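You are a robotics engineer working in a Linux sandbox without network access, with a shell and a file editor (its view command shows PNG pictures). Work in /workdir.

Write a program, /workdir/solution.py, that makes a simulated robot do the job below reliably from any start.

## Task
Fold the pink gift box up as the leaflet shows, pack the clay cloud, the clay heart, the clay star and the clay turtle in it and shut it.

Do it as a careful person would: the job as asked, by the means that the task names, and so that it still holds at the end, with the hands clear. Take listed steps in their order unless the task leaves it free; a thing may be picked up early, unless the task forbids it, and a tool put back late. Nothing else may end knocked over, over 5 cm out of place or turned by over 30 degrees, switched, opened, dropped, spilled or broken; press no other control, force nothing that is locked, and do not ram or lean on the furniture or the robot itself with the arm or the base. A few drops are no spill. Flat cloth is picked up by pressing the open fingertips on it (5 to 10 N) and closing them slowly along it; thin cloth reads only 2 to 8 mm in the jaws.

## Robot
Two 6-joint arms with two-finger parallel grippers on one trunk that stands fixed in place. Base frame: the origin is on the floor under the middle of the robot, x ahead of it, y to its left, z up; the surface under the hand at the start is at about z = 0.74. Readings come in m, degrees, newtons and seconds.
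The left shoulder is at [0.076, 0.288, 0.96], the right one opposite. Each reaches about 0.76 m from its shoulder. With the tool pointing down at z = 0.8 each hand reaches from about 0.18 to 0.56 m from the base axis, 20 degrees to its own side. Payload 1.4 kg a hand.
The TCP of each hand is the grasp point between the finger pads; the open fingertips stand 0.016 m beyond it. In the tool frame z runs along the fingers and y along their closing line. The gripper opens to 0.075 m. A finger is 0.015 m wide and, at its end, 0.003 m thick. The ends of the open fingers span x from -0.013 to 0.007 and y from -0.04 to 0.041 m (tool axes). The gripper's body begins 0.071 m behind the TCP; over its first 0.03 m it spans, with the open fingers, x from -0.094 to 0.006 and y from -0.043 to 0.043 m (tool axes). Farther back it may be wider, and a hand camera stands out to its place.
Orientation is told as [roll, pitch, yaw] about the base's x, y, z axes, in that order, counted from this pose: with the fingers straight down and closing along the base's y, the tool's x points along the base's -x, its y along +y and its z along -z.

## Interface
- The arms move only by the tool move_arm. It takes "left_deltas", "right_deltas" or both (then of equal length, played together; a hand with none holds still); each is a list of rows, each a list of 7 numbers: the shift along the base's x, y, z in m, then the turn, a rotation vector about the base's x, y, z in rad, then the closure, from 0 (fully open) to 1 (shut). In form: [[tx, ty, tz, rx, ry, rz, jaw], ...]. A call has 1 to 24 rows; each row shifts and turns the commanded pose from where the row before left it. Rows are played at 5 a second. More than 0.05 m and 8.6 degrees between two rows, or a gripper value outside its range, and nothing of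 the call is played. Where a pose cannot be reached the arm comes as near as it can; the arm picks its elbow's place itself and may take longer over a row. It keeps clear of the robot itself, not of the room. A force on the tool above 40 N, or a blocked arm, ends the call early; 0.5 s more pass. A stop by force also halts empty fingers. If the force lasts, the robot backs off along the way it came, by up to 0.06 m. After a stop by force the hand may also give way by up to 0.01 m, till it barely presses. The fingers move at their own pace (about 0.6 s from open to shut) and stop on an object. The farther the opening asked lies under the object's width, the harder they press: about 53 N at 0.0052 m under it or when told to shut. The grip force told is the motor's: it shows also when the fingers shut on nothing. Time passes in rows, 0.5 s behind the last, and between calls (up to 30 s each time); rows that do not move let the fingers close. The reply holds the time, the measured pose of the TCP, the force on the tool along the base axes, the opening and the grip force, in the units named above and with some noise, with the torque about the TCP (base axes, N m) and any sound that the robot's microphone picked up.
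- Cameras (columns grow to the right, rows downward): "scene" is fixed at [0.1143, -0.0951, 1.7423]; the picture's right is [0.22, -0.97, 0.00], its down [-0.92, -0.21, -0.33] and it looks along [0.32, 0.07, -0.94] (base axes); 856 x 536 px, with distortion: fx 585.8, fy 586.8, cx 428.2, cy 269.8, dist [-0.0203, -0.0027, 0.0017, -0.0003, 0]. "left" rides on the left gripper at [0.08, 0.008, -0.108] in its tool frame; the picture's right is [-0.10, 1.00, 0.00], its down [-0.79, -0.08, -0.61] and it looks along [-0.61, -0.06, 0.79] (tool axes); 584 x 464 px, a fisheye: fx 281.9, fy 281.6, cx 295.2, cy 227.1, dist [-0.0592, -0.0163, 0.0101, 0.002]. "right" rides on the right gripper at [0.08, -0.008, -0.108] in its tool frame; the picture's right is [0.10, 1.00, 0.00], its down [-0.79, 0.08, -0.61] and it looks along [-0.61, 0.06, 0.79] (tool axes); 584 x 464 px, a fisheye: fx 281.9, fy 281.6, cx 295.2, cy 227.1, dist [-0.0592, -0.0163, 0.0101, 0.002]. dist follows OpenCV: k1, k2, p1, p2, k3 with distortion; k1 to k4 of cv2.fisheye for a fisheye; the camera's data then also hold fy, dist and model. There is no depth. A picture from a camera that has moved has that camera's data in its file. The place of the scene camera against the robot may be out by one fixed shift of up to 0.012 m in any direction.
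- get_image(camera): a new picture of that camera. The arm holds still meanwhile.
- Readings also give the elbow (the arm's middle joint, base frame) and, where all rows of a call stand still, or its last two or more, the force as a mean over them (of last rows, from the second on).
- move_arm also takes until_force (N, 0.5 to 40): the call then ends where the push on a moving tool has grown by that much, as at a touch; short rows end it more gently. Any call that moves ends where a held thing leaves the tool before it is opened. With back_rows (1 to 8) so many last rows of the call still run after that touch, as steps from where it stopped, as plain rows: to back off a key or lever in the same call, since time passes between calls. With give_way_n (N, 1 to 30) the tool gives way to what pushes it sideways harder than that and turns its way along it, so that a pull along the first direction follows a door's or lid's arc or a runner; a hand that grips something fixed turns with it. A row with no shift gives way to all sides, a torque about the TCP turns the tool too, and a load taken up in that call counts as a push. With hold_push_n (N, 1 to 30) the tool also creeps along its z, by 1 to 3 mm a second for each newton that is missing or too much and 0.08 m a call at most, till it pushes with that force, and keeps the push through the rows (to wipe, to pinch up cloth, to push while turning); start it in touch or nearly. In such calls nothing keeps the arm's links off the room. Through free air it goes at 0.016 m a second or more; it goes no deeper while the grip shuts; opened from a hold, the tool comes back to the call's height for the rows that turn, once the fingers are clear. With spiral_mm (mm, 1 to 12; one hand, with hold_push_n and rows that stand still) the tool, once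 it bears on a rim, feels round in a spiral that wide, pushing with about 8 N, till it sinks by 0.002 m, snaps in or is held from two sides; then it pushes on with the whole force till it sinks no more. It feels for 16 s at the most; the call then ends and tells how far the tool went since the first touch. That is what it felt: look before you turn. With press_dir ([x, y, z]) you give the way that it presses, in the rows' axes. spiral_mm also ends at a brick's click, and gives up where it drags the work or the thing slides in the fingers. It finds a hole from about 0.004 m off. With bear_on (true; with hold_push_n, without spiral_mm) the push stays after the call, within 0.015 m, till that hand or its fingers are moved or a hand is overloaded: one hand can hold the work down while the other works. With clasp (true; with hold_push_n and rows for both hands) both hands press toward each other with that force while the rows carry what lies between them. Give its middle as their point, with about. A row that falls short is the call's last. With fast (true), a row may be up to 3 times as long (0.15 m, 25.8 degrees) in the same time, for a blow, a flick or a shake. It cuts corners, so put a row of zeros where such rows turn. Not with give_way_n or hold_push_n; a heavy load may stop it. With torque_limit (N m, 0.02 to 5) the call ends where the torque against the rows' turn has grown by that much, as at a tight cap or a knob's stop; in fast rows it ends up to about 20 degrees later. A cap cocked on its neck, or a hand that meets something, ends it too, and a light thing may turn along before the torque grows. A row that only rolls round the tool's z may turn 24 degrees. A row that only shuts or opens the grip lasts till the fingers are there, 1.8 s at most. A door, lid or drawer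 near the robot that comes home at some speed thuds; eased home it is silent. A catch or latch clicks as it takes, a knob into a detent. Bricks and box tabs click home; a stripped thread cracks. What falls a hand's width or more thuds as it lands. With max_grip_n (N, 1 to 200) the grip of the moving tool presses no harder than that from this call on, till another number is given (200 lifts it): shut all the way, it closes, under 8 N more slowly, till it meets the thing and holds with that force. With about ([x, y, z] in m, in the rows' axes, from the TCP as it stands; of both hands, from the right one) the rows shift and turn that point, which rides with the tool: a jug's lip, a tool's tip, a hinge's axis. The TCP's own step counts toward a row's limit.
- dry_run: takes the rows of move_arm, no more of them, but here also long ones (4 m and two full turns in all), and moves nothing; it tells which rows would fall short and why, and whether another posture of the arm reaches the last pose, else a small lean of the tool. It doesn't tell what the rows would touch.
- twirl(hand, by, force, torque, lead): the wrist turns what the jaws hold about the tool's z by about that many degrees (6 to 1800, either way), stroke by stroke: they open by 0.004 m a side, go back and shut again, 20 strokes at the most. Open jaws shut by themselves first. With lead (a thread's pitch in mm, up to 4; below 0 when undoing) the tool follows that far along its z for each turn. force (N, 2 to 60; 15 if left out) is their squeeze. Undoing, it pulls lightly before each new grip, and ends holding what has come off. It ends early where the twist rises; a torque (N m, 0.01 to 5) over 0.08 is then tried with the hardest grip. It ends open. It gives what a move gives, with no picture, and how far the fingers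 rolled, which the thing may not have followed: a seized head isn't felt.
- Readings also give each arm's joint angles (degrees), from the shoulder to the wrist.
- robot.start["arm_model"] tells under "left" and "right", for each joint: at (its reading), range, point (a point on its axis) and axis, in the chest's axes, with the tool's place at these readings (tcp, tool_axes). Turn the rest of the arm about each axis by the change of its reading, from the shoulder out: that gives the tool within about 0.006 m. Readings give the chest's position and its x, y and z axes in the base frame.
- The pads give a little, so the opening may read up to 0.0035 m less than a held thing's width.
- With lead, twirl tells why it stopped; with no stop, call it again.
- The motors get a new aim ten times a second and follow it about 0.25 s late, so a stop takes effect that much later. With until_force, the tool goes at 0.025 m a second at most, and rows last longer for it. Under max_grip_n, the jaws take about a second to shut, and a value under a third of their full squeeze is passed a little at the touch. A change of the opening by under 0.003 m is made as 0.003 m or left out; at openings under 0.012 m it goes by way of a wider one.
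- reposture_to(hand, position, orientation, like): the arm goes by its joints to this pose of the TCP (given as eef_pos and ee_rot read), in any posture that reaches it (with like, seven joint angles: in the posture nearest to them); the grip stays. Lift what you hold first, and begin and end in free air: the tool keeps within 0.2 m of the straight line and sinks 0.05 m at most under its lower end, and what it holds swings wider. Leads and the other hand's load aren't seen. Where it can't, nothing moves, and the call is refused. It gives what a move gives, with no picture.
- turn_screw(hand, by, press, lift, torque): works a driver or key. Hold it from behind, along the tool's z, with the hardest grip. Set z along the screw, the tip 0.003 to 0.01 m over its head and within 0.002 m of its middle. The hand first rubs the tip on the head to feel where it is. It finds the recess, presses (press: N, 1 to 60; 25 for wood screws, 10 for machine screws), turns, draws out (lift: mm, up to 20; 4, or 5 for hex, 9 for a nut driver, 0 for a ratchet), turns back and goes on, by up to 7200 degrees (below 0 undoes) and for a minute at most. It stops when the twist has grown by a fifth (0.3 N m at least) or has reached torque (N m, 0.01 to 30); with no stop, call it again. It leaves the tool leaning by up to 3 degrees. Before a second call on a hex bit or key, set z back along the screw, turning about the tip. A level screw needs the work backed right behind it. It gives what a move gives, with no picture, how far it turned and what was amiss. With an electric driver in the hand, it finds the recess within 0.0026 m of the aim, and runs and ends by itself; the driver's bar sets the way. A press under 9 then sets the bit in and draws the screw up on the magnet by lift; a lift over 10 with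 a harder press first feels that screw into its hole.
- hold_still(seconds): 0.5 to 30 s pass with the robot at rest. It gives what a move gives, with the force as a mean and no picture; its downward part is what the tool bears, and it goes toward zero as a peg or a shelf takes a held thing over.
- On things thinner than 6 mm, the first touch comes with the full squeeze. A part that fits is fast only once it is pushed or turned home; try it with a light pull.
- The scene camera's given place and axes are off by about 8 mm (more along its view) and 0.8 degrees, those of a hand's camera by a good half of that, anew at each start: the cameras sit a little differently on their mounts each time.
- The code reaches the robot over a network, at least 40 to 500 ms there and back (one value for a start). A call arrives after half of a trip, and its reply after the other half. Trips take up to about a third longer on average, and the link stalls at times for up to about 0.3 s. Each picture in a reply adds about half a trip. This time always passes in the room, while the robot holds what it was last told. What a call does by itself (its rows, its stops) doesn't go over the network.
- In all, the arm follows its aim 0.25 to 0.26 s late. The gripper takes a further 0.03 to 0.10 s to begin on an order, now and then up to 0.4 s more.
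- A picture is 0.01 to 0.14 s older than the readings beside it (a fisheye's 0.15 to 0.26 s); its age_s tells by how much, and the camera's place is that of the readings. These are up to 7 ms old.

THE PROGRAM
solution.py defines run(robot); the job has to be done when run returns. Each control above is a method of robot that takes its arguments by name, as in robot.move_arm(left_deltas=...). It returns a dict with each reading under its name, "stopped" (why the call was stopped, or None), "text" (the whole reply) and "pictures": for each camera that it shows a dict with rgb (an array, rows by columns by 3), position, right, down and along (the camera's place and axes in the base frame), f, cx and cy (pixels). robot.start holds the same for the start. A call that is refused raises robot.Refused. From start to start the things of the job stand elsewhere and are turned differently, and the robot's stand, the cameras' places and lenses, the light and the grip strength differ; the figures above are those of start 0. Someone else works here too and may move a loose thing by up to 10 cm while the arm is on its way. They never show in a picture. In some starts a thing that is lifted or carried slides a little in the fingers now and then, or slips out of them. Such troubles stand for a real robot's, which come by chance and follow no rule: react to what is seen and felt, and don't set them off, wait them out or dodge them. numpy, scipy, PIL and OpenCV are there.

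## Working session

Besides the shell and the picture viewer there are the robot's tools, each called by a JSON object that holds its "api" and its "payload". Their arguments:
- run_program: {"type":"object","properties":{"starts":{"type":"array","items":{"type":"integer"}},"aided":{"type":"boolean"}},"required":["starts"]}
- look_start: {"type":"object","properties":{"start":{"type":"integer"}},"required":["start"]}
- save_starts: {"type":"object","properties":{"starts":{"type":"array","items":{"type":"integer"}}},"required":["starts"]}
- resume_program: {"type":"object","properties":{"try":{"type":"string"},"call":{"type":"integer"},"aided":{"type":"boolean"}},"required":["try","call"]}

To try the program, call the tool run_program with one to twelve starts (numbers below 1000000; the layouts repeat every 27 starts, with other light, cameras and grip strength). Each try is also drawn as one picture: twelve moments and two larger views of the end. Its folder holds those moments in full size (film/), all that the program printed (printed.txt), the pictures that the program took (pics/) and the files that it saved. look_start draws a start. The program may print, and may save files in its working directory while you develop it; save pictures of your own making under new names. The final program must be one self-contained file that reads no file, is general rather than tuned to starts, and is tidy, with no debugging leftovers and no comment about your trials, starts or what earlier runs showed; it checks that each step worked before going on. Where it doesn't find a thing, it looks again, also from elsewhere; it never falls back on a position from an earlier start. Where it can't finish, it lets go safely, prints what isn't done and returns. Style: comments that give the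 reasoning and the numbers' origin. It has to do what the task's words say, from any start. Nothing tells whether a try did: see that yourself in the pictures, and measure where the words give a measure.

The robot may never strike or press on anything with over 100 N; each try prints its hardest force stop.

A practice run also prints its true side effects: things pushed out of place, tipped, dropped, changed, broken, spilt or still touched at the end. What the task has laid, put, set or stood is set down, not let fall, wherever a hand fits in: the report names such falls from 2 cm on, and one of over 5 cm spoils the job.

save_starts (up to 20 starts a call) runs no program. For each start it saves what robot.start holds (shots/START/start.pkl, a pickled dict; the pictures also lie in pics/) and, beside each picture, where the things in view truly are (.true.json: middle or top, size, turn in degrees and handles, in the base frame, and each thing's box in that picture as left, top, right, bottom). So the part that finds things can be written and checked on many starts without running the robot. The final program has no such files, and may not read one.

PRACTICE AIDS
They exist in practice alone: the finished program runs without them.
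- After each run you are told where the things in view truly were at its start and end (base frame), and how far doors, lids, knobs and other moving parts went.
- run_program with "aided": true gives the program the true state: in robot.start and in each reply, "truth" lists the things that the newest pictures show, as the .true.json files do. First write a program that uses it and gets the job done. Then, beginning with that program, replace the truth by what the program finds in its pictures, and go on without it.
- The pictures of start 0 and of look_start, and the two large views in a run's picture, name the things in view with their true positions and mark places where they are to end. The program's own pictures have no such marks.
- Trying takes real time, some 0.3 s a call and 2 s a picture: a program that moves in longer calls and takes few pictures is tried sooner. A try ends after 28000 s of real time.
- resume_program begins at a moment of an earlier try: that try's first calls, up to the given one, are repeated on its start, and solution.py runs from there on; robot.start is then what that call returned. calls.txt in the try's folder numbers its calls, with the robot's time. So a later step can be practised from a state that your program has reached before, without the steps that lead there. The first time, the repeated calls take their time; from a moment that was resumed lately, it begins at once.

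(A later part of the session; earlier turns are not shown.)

```bash
cd /workdir; cat src/d_sight.py
```

```text
# ---------------------------------------------------------------------------
# Seeing. One Kalman filter holds the card's place and creases together with
# the errors of the arms' readings and of the cameras' places. It is fed with
# the edges of the pink card, which each picture is searched for near where
# the filter expects them.
# ---------------------------------------------------------------------------
PLACE, CREASES = slice(0, 3), slice(3, 17)
# For each hand: lasting errors of the joints, errors of this posture only, and the camera's mount.
ERRORS = {"left": slice(17, 35), "right": slice(35, 53), "scene": slice(53, 59)}
POSTURE = np.radians([0.12, 0.15, 0.15, 0.35, 0.35, 0.35])
HAND_SPREAD = [*np.radians([1, 1.2, 1.2, 3, 3, 3]), *POSTURE, 0.001, 0.001, 0.001, 0.006, 0.006, 0.006]
SPREAD = np.array([0.015, 0.015, 0.07, *[0.004] * 14, *HAND_SPREAD * 2, *[0.008] * 3, *[0.014] * 3])
FIGURE_HEIGHT = 0.018


def lineage(name):
    return [name] + lineage(PANELS[name].parent) if name else []


CARRIED_BY = np.array([[fold in lineage(name) for fold in FOLDS] for name in NAMES])


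def sample(image, pixels, outside):
    return cv2.remap(image.astype("float32"), pixels.astype("float32"), None, cv2.INTER_LINEAR, borderValue=outside)


def twists(axes, pivots):
    """For turns about these axes: the turn, and the speed of the point at the origin."""
    return np.hstack([axes, np.cross(pivots, axes)])


class Picture(View):
    """A picture sorted into pink, unknown (the robot is in the way) and the rest."""

    def __init__(self, picture, arm, blockers):
        super().__init__(picture)
        self.arm, self.joints = arm, arm and arm.joints
        self.errors = ERRORS[arm.name if arm else "scene"]
        rgb = cv2.GaussianBlur(self.rgb.astype("float32"), (0, 0), 0.8)
        self.magenta = rgb @ np.float32([1, -2, 1])
        red, green, blue = np.moveaxis(np.log(rgb + 4), -1, 0)
        # A colour cast trades red for blue, so their sum tells the card (0.39) from the table (0) in any light.
        vivid = np.ptp(rgb, axis=-1) > 14
        self.colours = {"heart": vivid & (red - green > 0.95), "star": vivid & (green - blue > 0.65) & (red > green),
                        "turtle": vivid & (green - red > 0.2) & (green - blue > 0.2), "cloud": vivid & (blue - red > 0.1)}
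        self.pink = vivid & (red + blue - 2 * green > 0.22) & (red - green > 0.18) & ~self.colours["heart"]
        bright = rgb.max(-1)
        coloured = self.pink | np.any(list(self.colours.values()), 0)
        self.dark = (bright < 0.36 * np.percentile(bright, 88)) & ~coloured
        arms = np.zeros(bright.shape, "uint8")
        for *place, radius in moved(blockers, inverse(self.frame)):
            if place[2] > 0.03:
                size = (radius + 0.012) * self.focal[0] / (norm(place) if self.fisheye else place[2])
                cv2.circle(arms, tuple(map(int, self.project(np.array(place)))), int(size), 1, -1)
        self.unknown = self.dark | (arms > 0) & ~coloured

    def fingertips(self, expected):
        """The pixels of the two open fingertips: the top of the black that rises from below."""
        found = []
        for centre in expected:
            steps = np.arange(-30, 30, 0.25)
            patch = sample(self.rgb[..., 0], centre + np.stack(np.meshgrid(steps, steps), -1), 0)
            parts = ndimage.label(patch < np.percentile(patch, [2, 70]).mean())[0]
            rows, columns = np.nonzero(parts == np.bincount(parts[-1], parts[-1] > 0).argmax())
            found.append(centre + [steps[columns[rows < rows.min() + 8]].mean(), steps[rows.min()]])
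        return np.array(found)


class Edges:
    """Where a picture should show pink card end: against the room, or at a cut edge, which shows grey."""

    def __init__(self, card, camera, picture):
        eye, frames = camera[:3, 3], card.onto[EDGE_PANEL]
        face = CARD * (apply(card.into, eye)[EDGE_PANEL, 2] > CARD / 2)
        local = EDGE_POINT + np.where(EDGE_CUT, face, CARD / 2)[:, None] * UP
        points = np.einsum("nij,nj->ni", frames[:, :3, :3], local) + frames[:, :3, 3]
        normals = np.einsum("nij,nj->ni", frames[:, :3, :3], EDGE_NORMAL)
        rays, far = unit(points - eye), norm(points - eye)
        tangents = np.cross(frames[:, :3, 2], normals)
        across = unit(np.cross(tangents, rays))
        across *= np.sign(dot(across, normals))[:, None]
        points = points + across * (CARD / 2 * ~EDGE_CUT)[:, None]  # a crease is round

        def pixels(points):
            return picture.project(apply(inverse(camera), points))

        centres = pixels(points)
        outward = unit(pixels(points + 1e-4 * tangents) - centres + 1e-9)[:, ::-1] * [1, -1]
        scale = dot(pixels(points + 1e-4 * across) - centres, outward) / 1e-4  # pixels for each m
        outward, scale = outward * np.sign(scale)[:, None], np.abs(scale) + 1e-6
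        aside = across * (0.003 + 2.5 / scale.clip(100))[:, None]
        inside, outside = card.ranges(eye, points - aside), card.ranges(eye, points + aside)
        grey = CARD * np.maximum(0, -dot(normals, rays)) * EDGE_CUT * scale
        shown = ((card.ranges(eye, points) > 1 - 0.004 / far) & (inside < np.inf) & ((outside == np.inf) | (grey > 1.6))
                 & ((points - eye) @ camera[:3, 2] > 0.25 * far)
                 & (centres > 2).all(1) & (centres < np.array(picture.pink.shape[::-1]) - 3).all(1))
        self.picture, self.panels, self.free = picture, EDGE_PANEL[shown], outside[shown] == np.inf
        self.centres, self.outward, self.scale, self.grey = centres[shown], outward[shown], scale[shown], grey[shown]
        self.levers = np.hstack([np.cross(points, across), across])[shown] * self.scale[:, None]

    def along(self, image, steps, outside=0):
        return sample(image, self.centres[:, None] + steps[..., None] * self.outward[:, None], outside)

    def find(self, widths):
        """For each point, how many pixels farther out the likeliest end of pink lies; nan if there is none."""
        picture, most = self.picture, int(2.5 * widths.max()) + 2
        steps = np.arange(-most, most + 1.0)
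        drop = self.along(picture.magenta, steps - 1) - self.along(picture.magenta, steps + 1)
        share = drop / np.maximum(self.along(picture.magenta, steps - 2.5), 15)
        beyond = steps + self.grey[:, None] + 4
        fits = ((drop >= np.maximum(np.roll(drop, 1, 1), np.roll(drop, -1, 1))) & (share > 0.2)
                & (self.along(picture.pink, steps - 2.5) > 0.6) & (self.along(picture.unknown, beyond, 1) < 0.4)
                & ((self.along(picture.pink, beyond) < 0.4) | ~self.free[:, None]))
        scores = fits * np.minimum(share, 0.45) * np.exp(-0.5 * (steps / widths[:, None]) ** 2)
        rows, best = np.arange(len(scores)), scores[:, 1:-1].argmax(1) + 1
        before, peak, after = (drop[rows, best + k] for k in (-1, 0, 1))
        fine = np.clip(0.5 * (before - after) / (before - 2 * peak + after - 1e-6), -0.5, 0.5)
        return np.where(scores[rows, best] > 0.01, steps[best] + fine, np.nan)

    def verdict(self):
        """How many points the picture bears out, and how many it belies."""
        slack = 2.5 + 0.0015 * self.scale
        steps = np.column_stack([-slack, slack + self.grey + 1])
        pink = self.along(self.picture.pink, steps) > 0.5
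        known = self.along(self.picture.unknown, steps, 1) < 0.5
        met = np.abs(self.find(np.full(len(slack), 2.5))) < slack
        wrong = known[:, 0] & ~pink[:, 0] | self.free & pink[:, 1]
        lineless = ~self.free & pink.all(1) & (self.grey > 2.5)
        return met.sum(), (wrong & ~met).sum() + 0.5 * (lineless & ~met).sum()


class Figure:
    """A clay figure as seen: its middle, its outline on the table around that, and how unsure that is."""
    radius = 0.024

    def __init__(self, place, outline, spread):
        self.place, self.outline, self.spread = place, outline, spread


Fit = collections.namedtuple("Fit", "score right wrong state covariance")


class Sight(Rig):
    def __init__(self, robot):
        super().__init__(robot)
        self.state, self.covariance = np.zeros(len(SPREAD)), np.diag(SPREAD ** 2)
        self.card = None
        self.figures = {}
        self.carried = None  # the name of the figure that is in a hand
        self.leaflet = None

    @staticmethod
    def card_of(state):
        return Card(place_at(*state[:2], np.degrees(state[2])), dict(zip(FOLDS, np.degrees(state[CREASES]))))

    def camera(self, picture, state=None):
        """The camera's true pose, and how it moves with each of its errors."""
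        errors = (self.state if state is None else state)[picture.errors]
        if picture.arm:
            chain = picture.arm.chain
            tool, points, axes = chain.forward(picture.joints + errors[:6] + errors[6:12])
            moves = [twists(axes, np.array([chain.foot, *points, points[3]]))] * 2
            # The fingertips are seen, so the camera's mount can only be turned about them.
            pivot, mount = tool @ shift(TIP), shift(-TIP) @ picture.arm.mount
        else:
            pivot, mount, moves = picture.frame, np.eye(4), []
        axes = pivot[:3, :3].T
        moves += [np.hstack([0 * axes, axes]), twists(axes, pivot[:3, 3])]
        return pivot @ pose(turn(errors[-3:]), errors[-6:-3]) @ mount, np.vstack(moves)

    def fit(self, picture, mean, covariance):
        """Iterated Kalman update; the search for edges narrows from round to round."""
        state, prior = mean.copy(), np.linalg.inv(covariance)
        for number in range(10):
            card, (camera, moves) = self.card_of(state), self.camera(picture, state)
            edges = Edges(card, camera, picture)
            if len(edges.panels) < 5:
                return Fit(0, 0, 0, mean, covariance)
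            hinges = np.array([card.axes(name) for name in FOLDS])
            slopes = np.zeros((len(edges.panels), len(state)))
            slopes[:, PLACE] = np.column_stack([edges.levers[:, 3:5], edges.levers @ twists(UP, card.frame[:3, 3])])
            slopes[:, CREASES] = edges.levers @ twists(-hinges[:, :3, 1], hinges[:, :3, 3]).T * CARRIED_BY[edges.panels]
            slopes[:, picture.errors] = -edges.levers @ moves.T
            widths = np.clip(np.sqrt(dot(slopes @ covariance, slopes)).clip(max=22) * 1.3 * 0.68 ** number, 1.6, None)
            misses = edges.find(widths)
            found, misses, step = np.isfinite(misses), np.nan_to_num(misses), 0 * state
            # Neighbouring points share their errors, so each counts as three times as unsure as it is.
            noise = 9 * (0.6 ** 2 + (0.0006 * edges.scale) ** 2) + widths ** 2
            for _ in range(4):
                weights = found / noise / (1 + ((misses - slopes @ step) / widths) ** 2) ** 2
                information = prior + slopes.T * weights @ slopes
                step = np.linalg.solve(information, slopes.T @ (weights * misses) + prior @ (mean - state))
            state = state + step
        right, wrong = Edges(self.card_of(state), self.camera(picture, state)[0], picture).verdict()
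        return Fit(right - 2 * wrong, right, wrong, state, np.linalg.inv(information))

    def reset(self, index, value, spread, state=None, covariance=None):
        """The filter's state with some of its parts known anew."""
        state = (self.state if state is None else state).copy()
        covariance = (self.covariance if covariance is None else covariance).copy()
        index = np.arange(len(state))[index]
        covariance[index], covariance[:, index] = 0, 0
        state[index], covariance[index, index] = value, np.square(spread)
        return state, covariance

    def seeds(self, pictures, around, far, turned):
        """The few places within this distance and turn that put most of the card on pink."""
        shape = Card(np.eye(4), self.card.angles if self.card else None)
        points = np.vstack([apply(shape.frames[name], 0.8 * panel.rim[::2] + 0.2 * panel.rim.mean(0))
                            for name, panel in PANELS.items()])
        steps = np.linspace(-far, far, 25)
        places = around + np.array(list(itertools.product(steps, steps, np.arange(-turned, turned + 1, 6))))
        scores = np.zeros(len(places))
        for picture in pictures:
            worth = cv2.GaussianBlur(np.where(picture.pink, 1.0, -1.5 * ~picture.unknown), (0, 0), 4)
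            frames = inverse(self.camera(picture)[0]) @ place_at(*places.T)
            for part in np.array_split(np.arange(len(places)), 1 + len(places) // 3000):
                scores[part] += sample(worth, picture.project(apply(frames[part], points)), 0).sum(1)
        found = []
        for _ in range(3):
            found.append(places[scores.argmax()])
            scores[norm((places - found[-1]) / [0.03, 0.03, 15]) < 1] = -np.inf
        return [place * [1, 1, np.pi / 180] for place in found]

    @staticmethod
    def good(fit):
        return fit.wrong <= 0.16 * fit.right + 2

    def study(self, picture):
        """Fits the card to a picture; tells whether it is there as believed, or can be found nearby."""
        if picture.arm:
            posture = picture.errors.start + np.arange(6, 12)
            self.state, self.covariance = self.reset(posture, 0, POSTURE)
        best = self.fit(picture, self.state, self.covariance)
        for index in np.flatnonzero(np.diag(self.covariance)[CREASES] > np.radians(20) ** 2) + CREASES.start:
            fits = [self.fit(picture, *self.reset([index], angle, 0.2)) for angle in np.radians(np.arange(0, 101, 20))]
            scores = [fit.score for fit in fits]
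            if np.ptp(scores) > 12:
                best = fits[np.argmax(scores)]
                self.state, self.covariance = self.reset([index], best.state[index], 0.15)
        if not self.good(best):
            fits = [self.fit(picture, *self.reset(PLACE, seed, [0.012, 0.012, 0.07]))
                    for seed in self.seeds([picture], flat_place(self.card.frame), 0.12, 30)]
            best = max([fit for fit in fits if fit.right > 45] + [best], key=lambda fit: fit.score)
        if self.good(best):
            self.state, self.covariance = best.state, best.covariance
            self.card = self.card_of(self.state)
        for arm in self.arms:
            arm.offsets = self.state[ERRORS[arm.name]][:12].reshape(2, 6).sum(0)
        return self.good(best)

    def believe(self, card, spread=0.003, loose=(), doubt=7):
        """After a deed: the card should now be like this, give or take this far, and some degrees in changed creases."""
        self.state[PLACE] = flat_place(card.frame) * [1, 1, np.pi / 180]
        self.covariance[PLACE, PLACE] += np.diag([1, 1, 60]) * spread ** 2
        for index, name in enumerate(FOLDS, CREASES.start):
            if name in loose or abs(card.angles[name] - self.card.angles[name]) > 0.5:
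                self.state, self.covariance = self.reset([index], np.radians(card.angles[name]), np.radians(doubt))
            elif card.angles[name] > 5:
                self.covariance[index, index] += np.radians(0.7) ** 2
        self.card = self.card_of(self.state)

    def picture(self, arm, picture=None):
        name = arm.name if arm else "scene"
        if picture is None:
            if arm:
                self.wait(0.5)  # a hand's picture is a quarter of a second old
            picture = self.robot.get_image(camera=name)["pictures"][name]
        return Picture(picture, arm, np.vstack([other.balls() for other in self.arms if other is not arm]))

    def look(self, arm):
        picture = self.picture(arm)
        self.believe(self.card, 0.001)
        found = self.study(picture)
        self.spot_figures(picture)
        if not found:
            raise Trouble("the card does not look as it should")

    def mount_camera(self, arm, pictures):
        """Shifts the camera's mount till the open fingertips are where the pictures show them."""
        tips = TIP + np.array([[0.006, side * (arm.opening / 2 + 0.0015), 0] for side in (1, -1)])
        expected = pictures[0].project(apply(inverse(arm.mount), tips))
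        pixels = np.median([picture.fingertips(expected) for picture in pictures], 0)
        rays = pictures[0].rays(pixels) @ arm.mount[:3, :3].T
        across = np.eye(3) - rays[:, :, None] * rays[:, None]
        place = np.linalg.solve(across.sum(0), np.einsum("kij,kj->i", across, tips))
        if norm(place - arm.mount[:3, 3]) < 0.025:
            arm.mount = pose(arm.mount[:3, :3], place)

    def find_blank(self, pictures):
        """Searches the table for the flat blank, and learns the arms' errors from its known cut."""
        outcomes = []
        for seed in self.seeds(pictures[::2], np.array([0.4, 0, 0]), 0.24, 177):
            state, covariance = np.zeros(len(SPREAD)), np.diag(SPREAD ** 2)
            state[PLACE], fits = seed, []
            for picture in pictures:
                if picture.arm:
                    state, covariance = self.reset(picture.errors.start + np.arange(6, 12), 0, POSTURE, state, covariance)
                fit = self.fit(picture, state, covariance)
                if self.good(fit):
                    state, covariance = fit.state, fit.covariance
                    fits.append(fit)
            outcomes.append((sum(fit.score for fit in fits), len(fits), state, covariance))
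            if len(fits) == len(pictures):
                break
        score, count, state, covariance = max(outcomes, key=lambda outcome: outcome[0])
        if count < 0.7 * len(pictures) or score < 300:
            raise Trouble("the flat blank is not to be seen")
        self.state, self.covariance, self.card = state, covariance, self.card_of(state)
        for arm in self.arms:
            arm.offsets = state[ERRORS[arm.name]][:6].copy()

    def spot_figures(self, picture):
        """Notes the figures that this picture shows better than they were known, or elsewhere; gives their names."""
        camera, seen = self.camera(picture)[0], []

        def on_table(pixels):
            rays = picture.rays(pixels) @ camera[:3, :3].T
            far = (TABLE + FIGURE_HEIGHT / 2 + 0.001 - camera[2, 3]) / np.minimum(rays[:, 2], -1e-3)
            return camera[:3, 3] + far[:, None] * rays, far, rays

        for name, mask in picture.colours.items():
            parts = ndimage.label(ndimage.binary_closing(mask, iterations=2))[0]
            sizes = np.bincount(parts.ravel())
            for part in np.argsort(-sizes[1:])[:4] + 1 if name != self.carried else ():
                blob = parts == part
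                pixels = np.argwhere(blob)[:, ::-1]
                (place,), (far,), (ray,) = on_table([pixels.mean(0)])
                # From above a figure covers some 10 square cm, from the side 5.
                area = len(pixels) * (far / picture.focal[0]) ** 2
                if len(pixels) < 14 or not 2e-4 < area < 25e-4 or not (0.1 < place[0] < 0.9 and abs(place[1]) < 0.7):
                    continue
                ring = ndimage.binary_dilation(blob, iterations=4) & ~ndimage.binary_dilation(blob)
                hidden = picture.dark[ring].mean() > 0.08 or area < 4.5e-4 or blob[[0, -1]].any() or blob[:, [0, -1]].any()
                spread = 0.001 + 0.012 * far / ray[2] ** 2 + 0.012 * hidden
                known = self.figures.get(name)
                if not known or spread < 1.3 * known.spread or norm(place - known.place) > 2 * (spread + known.spread):
                    hull = cv2.convexHull(pixels.astype("float32"))[:, 0]
                    self.figures[name] = Figure(place, on_table(hull)[0] - place, spread)
                seen.append(name)
                break
        return seen

    def find_leaflet(self, pictures):
        """Triangulates its print. It stands like a tent, 0.4 m wide; it counts as a block on its footprint."""
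        sift, features, points = cv2.SIFT_create(contrastThreshold=0.02), [], [np.zeros((0, 3))]
        for picture in pictures:
            mask = ~ndimage.binary_dilation(ndimage.binary_opening(picture.unknown, iterations=3), iterations=5)
            spots, marks = sift.detectAndCompute(cv2.cvtColor(picture.rgb, cv2.COLOR_RGB2GRAY), mask.astype("uint8"))
            if len(spots) > 10:
                camera = self.camera(picture)[0]
                features.append((camera[:3, 3], picture.rays([spot.pt for spot in spots]) @ camera[:3, :3].T, marks))
        for (a, rays, marks), (b, others, more) in itertools.combinations(features, 2):
            # Only rays that lie in one plane with both cameras can meet.
            unlike = cdist(marks, more) + 1e4 * (np.abs(unit(np.cross(b - a, rays)) @ others.T) > 0.02)
            first, second = np.sort(unlike, 1)[:, :2].T
            matched = (first < 0.7 * second) & (first < 230)
            rays, others = rays[matched], others[unlike.argmin(1)[matched]]
            normals = np.cross(rays, others)
            far = dot(np.cross(b - a, others), normals) / (dot(normals, normals) + 1e-12)
            points.append((a + far[:, None] * rays)[(far > 0.1) & (norm(normals) > 0.15)])
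        points = np.vstack(points)
        points = points[((points > [0.36, -0.8, TABLE + 0.02]) & (points < [1.15, 0.8, TABLE + 0.3])).all(1)]
        chance, best = np.random.default_rng(0), np.zeros((0, 3))
        for _ in range(400 * (len(points) > 20)):
            a, b, c = points[chance.choice(len(points), 3, replace=False)]
            normal = unit(np.cross(b - a, c - a) + 1e-12)
            near = points[(np.abs((points - a) @ normal) < 0.012) & (norm(points - a) < 0.45)]
            if abs(normal[2]) < 0.6 and len(near) > len(best):
                best = near
        best = best[(cdist(best, best) < 0.05).sum(1) > 3]
        if len(best) < 20:
            return
        normal = np.linalg.svd(best - best.mean(0), full_matrices=False)[2][2]
        normal *= -np.sign(normal[2])  # the board leans back
        axes = np.array([unit(normal[:2]), unit(normal[1::-1] * [-1, 1])])
        foot = (best.mean(0) @ normal - TABLE * normal[2]) / norm(normal[:2])
        low, high = (best[:, :2] @ axes[1]).min(), (best[:, :2] @ axes[1]).max()
        rim = max(0.03, 0.38 - (high - low))
        self.leaflet = axes, np.array([[foot - 0.005, low - rim], [foot + 0.17, high + rim]])

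    def from_leaflet(self, points):
        if self.leaflet is None:
            return 0.52 - points[..., 0]  # till it is found, keep to the near half of the table
        axes, (low, high) = self.leaflet
        local = points[..., :2] @ axes.T
        return norm(np.maximum(np.maximum(low - local, local - high), 0))
```

```bash
cd /workdir; cat src/e_work.py
```

```text
# ---------------------------------------------------------------------------
# Choosing how and where to do a piece of work, and bringing the card there
# ---------------------------------------------------------------------------
HOVER = 0.045  # a hand comes in from this far behind its grip
SIDES = ("left side", "right side")
AROUND = 0.045  # opening of jaws that go round a panel


def places_around(frame):
    """A grid of places (x, y, heading) where both hands reach the box's floor, and the index of this frame in it."""
    axes = []
    for here, low, high in zip(frame[:2, 3], (0.29, -0.17), (0.55, 0.13)):
        axes.append(here + 0.02 * np.arange(min(0, np.ceil((low - here) / 0.02)), max(0, (high - here) // 0.02) + 1))
    axes.append(flat_place(frame)[2] + np.arange(-150, 151, 10))
    index = tuple(np.abs(axis - here).argmin() for axis, here in zip(axes, flat_place(frame)))
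    return np.stack(np.meshgrid(*axes, indexing="ij"), -1), index


def flood(free, start):
    """How many steps lead from the start to each free node of a grid."""
    steps = np.full(free.shape, np.inf)
    steps[start] = 0
    while True:
        farther = np.where(free, np.minimum(steps, ndimage.minimum_filter(steps, 3, mode="nearest") + 1), steps)
        if (farther == steps).all():
            return steps
        steps = farther


def pinch(name, along, out, slant, flip):
    """A grip on a panel, in the axes of the flat blank, so far along its crease and out from it.

    The hand comes from the panel's free end, slanted toward the crease's y; flip tells on which side its camera is.
    """
    sin, cos = sincos(slant)
    x, z = flip * np.array([-sin, cos, 0]), -np.array([cos, sin, 0])
    return PANELS[name].axes @ pose(np.column_stack([x, np.cross(z, x), z]), [out, along, 0]) @ shift(-TIP)


def upright(tip, yaw, lean=0.0, toward=None):
    """Fingers down at a point; they lean to the camera's side, or toward a given heading."""
    toward = yaw + 180 if toward is None else toward
    tilt = about(UP, toward) @ about(LEFT, lean) @ about(UP, yaw - toward)
    return pose(tilt @ TOOL_DOWN, tip) @ shift(-TIP)


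class Way:
    """One way for one hand to take part in a piece of work: its poses, in the axes of the card's place."""

    def __init__(self, arm, tools, shapes, opening=0.003, touches=(), cost=0.0, **details):
        self.arm, self.shapes, self.touches, self.cost = arm, shapes, touches, cost
        self.tools = np.broadcast_to(tools, (len(shapes), 4, 4))
        self.openings = np.broadcast_to(opening, len(shapes))
        self.wall = None
        self.__dict__.update(details)


Plan = collections.namedtuple("Plan", "score way helper frame node slides")


class Worker(Sight):
    """Margins are shares of what is ample: 1 is all that one could wish, 0 is touch or the end of reach."""

    def __init__(self, robot):
        super().__init__(robot)
        self.holder = None  # the Way of the hand that holds a wall
        self.chance = np.random.default_rng(0)
        self.fickle = 0.0  # how much chance there is in a choice; more after a failure

    def figure_balls(self, but=None):
        return np.array([(*figure.place, figure.radius) for name, figure in self.figures.items()
                         if name != but]).reshape(-1, 4)

    def margin(self, arm, tools):
        """Of reach, and of room toward stand, leaflet and table."""
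        margin = np.atleast_1d(arm.spare(tools) / 15)
        good = margin > 0
        places, radii = apply(np.reshape(tools, margin.shape + (4, 4))[good], BULK[:, :3]), BULK[:, 3]
        margin[good] = np.min([margin[good], (from_stand(places) - radii).min(-1) / 0.025,
                               (self.from_leaflet(places) - radii).min(-1) / 0.04,
                               (places[..., 2] - radii - TABLE)[:, :-1].min(-1) / 0.015], 0)
        return np.minimum(margin, 1)

    def card_margin(self, shapes, frames):
        """How clear the card, in these shapes, is of leaflet, figures and stand in each of these places."""
        rims = np.vstack([shape.rims() for shape in shapes])
        outline = rims[cv2.convexHull(rims[:, :2].astype("float32"), returnPoints=False)[:, 0]]
        outline = np.linspace(outline, np.roll(outline, 1, 0), 4, endpoint=False).reshape(-1, 3)
        points = apply(frames, outline)
        margin = np.minimum(self.from_leaflet(points).min(-1), points[..., 0].min(-1) - 0.1) / 0.02
        if rims[:, 2].max() > 0.12:
            margin = np.minimum(margin, apply(frames, rims[rims[:, 2] > 0.12])[..., 0].min(-1) / 0.02 - STAND[0] / 0.02)
        for *place, radius in self.figure_balls():
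            local = apply(inverse(frames), np.array(place))
            margin = np.minimum(margin, (cdist(local[:, :2], rims[:, :2]).min(1) - radius) / 0.02)
        return np.minimum(margin, 1)

    def own_margin(self, way):
        """Of the hand toward the card. Fingertips have to come near it, so they count as thinner."""
        margin = 1
        for tool, shape, opening in zip(way.tools, way.shapes, way.openings):
            hand = hand_balls(opening)
            hand[:, 3] -= np.interp(hand[:, 2], [-0.045, -0.015], [0, 0.009])
            margin = min(margin, shape.clearance(moved(hand, tool), way.touches) / 0.012)
        return margin

    def margins(self, way, frames, own=True):
        margin = np.full(len(frames), self.own_margin(way) if own else 1.0)
        for tool in np.unique(way.tools, axis=0):
            good = margin > 0
            if good.any():
                margin[good] = np.minimum(margin[good], self.margin(way.arm, frames[good] @ tool))
        return margin

    def joint_margin(self, ways, shapes, frame):
        """Of whole arms toward each other, the card and the figures."""
        margin = 1
        for number, shape in enumerate(shapes):
            # A way with one pose keeps it; one with fewer poses than there are shapes has left by then.
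            arms = [way.arm.balls(way.arm.solve(frame @ way.tools[number % len(way.tools)])[0],
                                  hand_balls(way.openings[number % len(way.tools)]))
                    for way in ways if not 1 < len(way.tools) <= number]
            for balls in arms:
                # Fingers are meant to come near the card; their roots may lie against it.
                stout = moved(balls[balls[:, 3] > 0.0095], inverse(frame))
                stout[:, 3] -= 0.009 * (stout[:, 3] < 0.013)
                margin = min(margin, shape.clearance(stout) / 0.012, apart(balls, self.figure_balls()) / 0.01)
            if len(arms) == 2:
                margin = min(margin, (apart(*arms) - 0.01) / 0.04)
        return margin

    def robot_allows(self, ways, frame):
        """The robot keeps its arms farther apart than their shapes need; ask it."""
        count = min((len(way.tools) for way in ways if len(way.tools) > 1), default=1)
        rows = {}
        for way in ways:
            arm = way.arm
            tools = [arm.command] + [arm.chain.forward(arm.solve(frame @ way.tools[n % len(way.tools)])[0]
                                                       - arm.offsets)[0] for n in [0, *range(count)]]
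            rows[arm.name + "_deltas"] = [[*map(float, gap(a, b)), 0.5] for a, b in zip(tools, tools[1:])]
        try:
            text = self.robot.dry_run(**rows)["text"]
        except self.robot.Refused:
            return True
        return "other arm" not in text or "(row 1:" in text

    def slides(self, grips):
        """For each of these grips that can be had now: in how many steps it slides the card to each place."""
        shape, (places, here) = self.shape(), places_around(self.card.frame)
        frames = place_at(*np.moveaxis(places, -1, 0))
        room = self.card_margin([shape], frames.reshape(-1, 4, 4)).reshape(places.shape[:3])
        roomy = room >= min(0.3, room[here] - 0.1)
        found = []
        for way in grips:
            tools = [way.tools[0], backed(way.tools[0], HOVER)]
            taking = Way(way.arm, tools, [shape] * 2, 0.036, way.touches)
            if way.cost == 0 or min(self.margins(taking, frames[here][None])[0],
                                    self.joint_margin([taking], taking.shapes, frames[here])) > 0.2:
                reach = np.full(room.shape, -np.inf)
                reach[roomy] = self.margin(way.arm, frames[roomy] @ way.tools[0])
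                found.append((way, flood(reach >= min(0.3, reach[here] - 0.1), here), reach))
        return found

    def choose(self, ways, helps=(), slides=()):
        """The best of these ways, the best help by the other hand, and the best place that the card can be slid to."""
        places, here = places_around(self.card.frame)
        steps = np.min([flood(np.zeros(places.shape[:3], bool), here)] + [slide[1] for slide in slides], 0)
        nodes = np.argwhere(steps < np.inf)
        frames = place_at(*places[tuple(nodes.T)].T)
        room = self.card_margin([s for way in ways[:1] + ways[-1:] for s in way.shapes], frames) if slides else np.ones(1)
        nodes, frames, room = nodes[room > 0], frames[room > 0], room[room > 0]
        # Sliding the card far costs time and is a risk; so is a new grip.
        away = norm(nodes - here)
        toll = 0.018 * away + 0.04 * (away > 0) + self.fickle * self.chance.random(len(nodes))

        def rated(candidates):
            found = [(way, np.minimum(room, self.margins(way, frames))) for way in candidates]
            return [(way, margin, way.cost + self.fickle * self.chance.random())
                    for way, margin in found if margin.max(initial=0) > 0]

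        options = []
        helpers = rated(helps) if helps else [(None, room, 0)]
        for (way, first, cost), (helper, second, more) in itertools.product(rated(ways), helpers):
            if helper is None or helper.arm is not way.arm:
                margin = np.minimum(first, second)
                best = np.argmax(np.where(margin > 0, margin - toll, -9))
                if margin[best] > 0:
                    options.append((margin[best], toll[best] + cost + more, way, helper, best))
        checked = []
        for margin, cost, way, helper, best in sorted(options, key=lambda option: option[1] - option[0])[:1200]:
            if sum(plan.score >= margin - cost for plan in checked) >= 6:
                break
            margin = min(margin, self.joint_margin([way, helper] if helper else [way], way.shapes, frames[best]))
            if margin > 0:
                checked.append(Plan(margin - cost, way, helper, frames[best], tuple(nodes[best]), slides))
        for plan in sorted(checked, key=lambda plan: -plan.score)[:12]:
            if plan.helper is None or self.robot_allows([plan.way, plan.helper], plan.frame):
                return plan
        raise Trouble("no way to reach it")

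    def shape(self):
        """The card as it is, in the axes of its place."""
        return Card(np.eye(4), self.card.angles)

    def wall_grips(self, walls, shapes=None, arms=None):
        """Ways to hold the card by a standing wall; the present one is the cheapest."""
        shapes = shapes or [self.shape()]
        grips = []
        for arm, wall, along, slant, flip in itertools.product(
                arms or self.arms, walls, (-0.025, 0.025), (-42, -28, -12, 12, 28, 42), (1, -1)):
            if flip * slant > -20:
                grips.append((arm, wall, pinch(wall, along, 0.026, slant, flip), 0.15))
        if self.holder and self.holder.wall in walls and self.holder.arm in (arms or self.arms):
            grips.append((self.holder.arm, self.holder.wall, self.holder.grip, 0))
        return [Way(arm, [shape.frames[wall] @ grip for shape in shapes], shapes, 0.009 if wall == "front" else 0.003,
                    [wall] + ["rim", "inner", "left front ear", "right front ear"] * (wall == "front"),
                    cost, wall=wall, grip=grip) for arm, wall, grip, cost in grips]

    def any_slides(self):
        walls = ["front"] * (self.card.angles["inner"] > 80) + [name for name in SIDES if self.card.angles[name] > 45]
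        return self.slides(self.wall_grips(walls))

    def travel(self, arm, tool, opening=None, but=None):
        """Through free air, by the joints, to a pose in the base frame."""
        end, spare = arm.solve(tool)
        if spare < 0:
            raise Trouble(f"the {arm.name} hand cannot reach that far")
        if opening is not None:
            arm.wanted_opening = opening
        hand, other, figures = hand_balls(arm.wanted_opening), self.other(arm).balls(), self.figure_balls(but)

        def clearance(joints):
            balls = arm.balls(joints, hand)
            places, radii = balls[:, :3], balls[:, 3]
            low = places[:, 2] - radii < 1.0  # the upper arm rises from the stand, and stays over the leaflet
            fixed = np.minimum(from_stand(places), self.from_leaflet(places) - 0.01) - radii
            return min((places[:, 2] - radii).min() - TABLE, fixed[low].min(initial=1), apart(balls, figures),
                       apart(balls, other) - 0.03, self.card.clearance(balls) if self.card else 1)

        path = [arm.goal + arm.offsets]
        for joints in route(arm, end, clearance)[1:]:
            count = 1 + int(np.abs((joints - path[-1]) / [0.08, 0.08, 0.09, 0.11, 0.11, 0.13]).max())
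            path += list(np.linspace(path[-1], joints, count + 1)[1:])
        self.move({arm: [Aim(tool) for tool in arm.chain.forward(np.array(path[1:]))[0]]}, step=0.045, rest=1)

    def park(self, *arms):
        """Out of the card's and the other hand's way."""
        for arm in arms:
            tool = upright([0.25, 0.36 * arm.side, 0.95], 30 * arm.side, 5)
            if norm(arm.aim.tool[:3, 3] - tool[:3, 3]) > 0.03:
                self.travel(arm, tool)

    def on_card(self, aim):
        return (aim if isinstance(aim, Aim) else Aim(aim)).within(self.card.frame)

    def hover(self, arm, tool, opening):
        """Goes to a pose in the card's axes and looks; follows the card if it proves to be elsewhere."""
        for _ in range(3):
            self.travel(arm, self.card.frame @ tool, opening)
            self.look(arm)
            if norm(gap(arm.tool, self.card.frame @ tool)[:3]) < 0.02:
                return
        raise Trouble("the card is not where it was seen")

    def clamp(self, arm, aim=None):
        """Shuts the jaws on card. Empty they read 0, on one ply 2.3 mm."""
        arm.wanted_opening = 0
        self.move({arm: aim or arm.aim}, step=0.004, rest=4, max_grip_n=50)
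        self.check_grip(arm)

    @staticmethod
    def check_grip(arm):
        if not 0.001 < arm.opening < 0.013:
            raise Trouble(f"the {arm.name} hand has no hold of the card")

    def open_and_leave(self, arm):
        self.move({arm: Aim(arm.aim.tool, opening=arm.wanted_opening)})
        self.jaws(arm, 0.03)
        tools = [backed(arm.aim.tool, distance) for distance in (0.015, 0.03, HOVER)]
        self.move({arm: [Aim(tool) for tool in tools if arm.spare(tool) > 0] or arm.aim}, step=0.015)

    def let_go(self):
        if self.holder:
            arm, self.holder = self.holder.arm, None
            self.open_and_leave(arm)
            self.believe(self.card)

    def take(self, way):
        if not (self.holder and self.holder.arm is way.arm and np.array_equal(self.holder.grip, way.grip)):
            self.let_go()
            self.park(self.other(way.arm))
            self.hover(way.arm, backed(self.shape().frames[way.wall] @ way.grip, HOVER), 0.036)
            self.move({way.arm: Aim(self.card.frames[way.wall] @ way.grip)})
            self.settle(way.arm, 0.003)
            self.clamp(way.arm)
            self.holder = way

    def bring(self, plan):
        """Slides the card to the plan's place by a wall, if it is not there; then the helper takes its wall."""
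        places, here = places_around(self.card.frame)
        if plan.node != here:
            def toll(slide):
                way, steps, reach = slide
                keeps = plan.helper and plan.helper.wall == way.wall and plan.helper.arm is way.arm \
                    and np.array_equal(plan.helper.grip, way.grip)
                return 0.02 * steps[plan.node] + way.cost - 0.15 * bool(keeps) - 0.5 * min(reach[here], reach[plan.node])

            way, steps, _ = min((slide for slide in plan.slides if slide[1][plan.node] < np.inf), key=toll)
            path = [plan.node]
            while steps[path[0]] > 0:
                # Back through the flood, as near to the straight line as it allows.
                count, node = steps[path[0]], np.array(path[0])
                before = [other for other in np.argwhere(steps == count - 1) if np.abs(other - node).max() == 1]
                path.insert(0, tuple(min(before, key=lambda other: norm(
                    other - here - (plan.node - np.array(here)) * (count - 1) / steps[plan.node]))))
            self.take(way)
            self.park(self.other(way.arm))
            held = inverse(self.card.frame) @ way.arm.aim.tool
            self.move({way.arm: [Aim(place_at(*places[node]) @ held) for node in path[1:]]}, step=0.02, rest=1)
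            self.believe(self.card.at(plan.frame), 0.008)
            self.check_grip(way.arm)
        if plan.helper and plan.helper.wall:
            self.take(plan.helper)

    def presses(self, spots, shapes):
        """Ways to hold the floor down with shut fingertips."""
        flat = [name for name in NAMES if all(abs(shape.frames[name][2, 2]) > 0.99 for shape in shapes)]
        leans = [(0, 0)] + list(itertools.product((18, 34), range(0, 360, 45)))
        return [Way(arm, upright([*spot, 0.005], yaw, lean, toward), shapes, 0, flat, lean / 300)
                for arm, spot, yaw, (lean, toward) in itertools.product(self.arms, spots, range(0, 360, 45), leans)]

    def press(self, way, newtons):
        self.hover(way.arm, backed(way.tools[0], 0.025), 0)
        self.move({way.arm: [self.on_card(way.tools[0]), self.on_card(Aim(way.tools[0], -newtons * UP))]}, step=0.007)

    def lift_off(self, arm):
        self.move({arm: [Aim(arm.aim.tool), Aim(backed(arm.aim.tool, 0.025))]})
```

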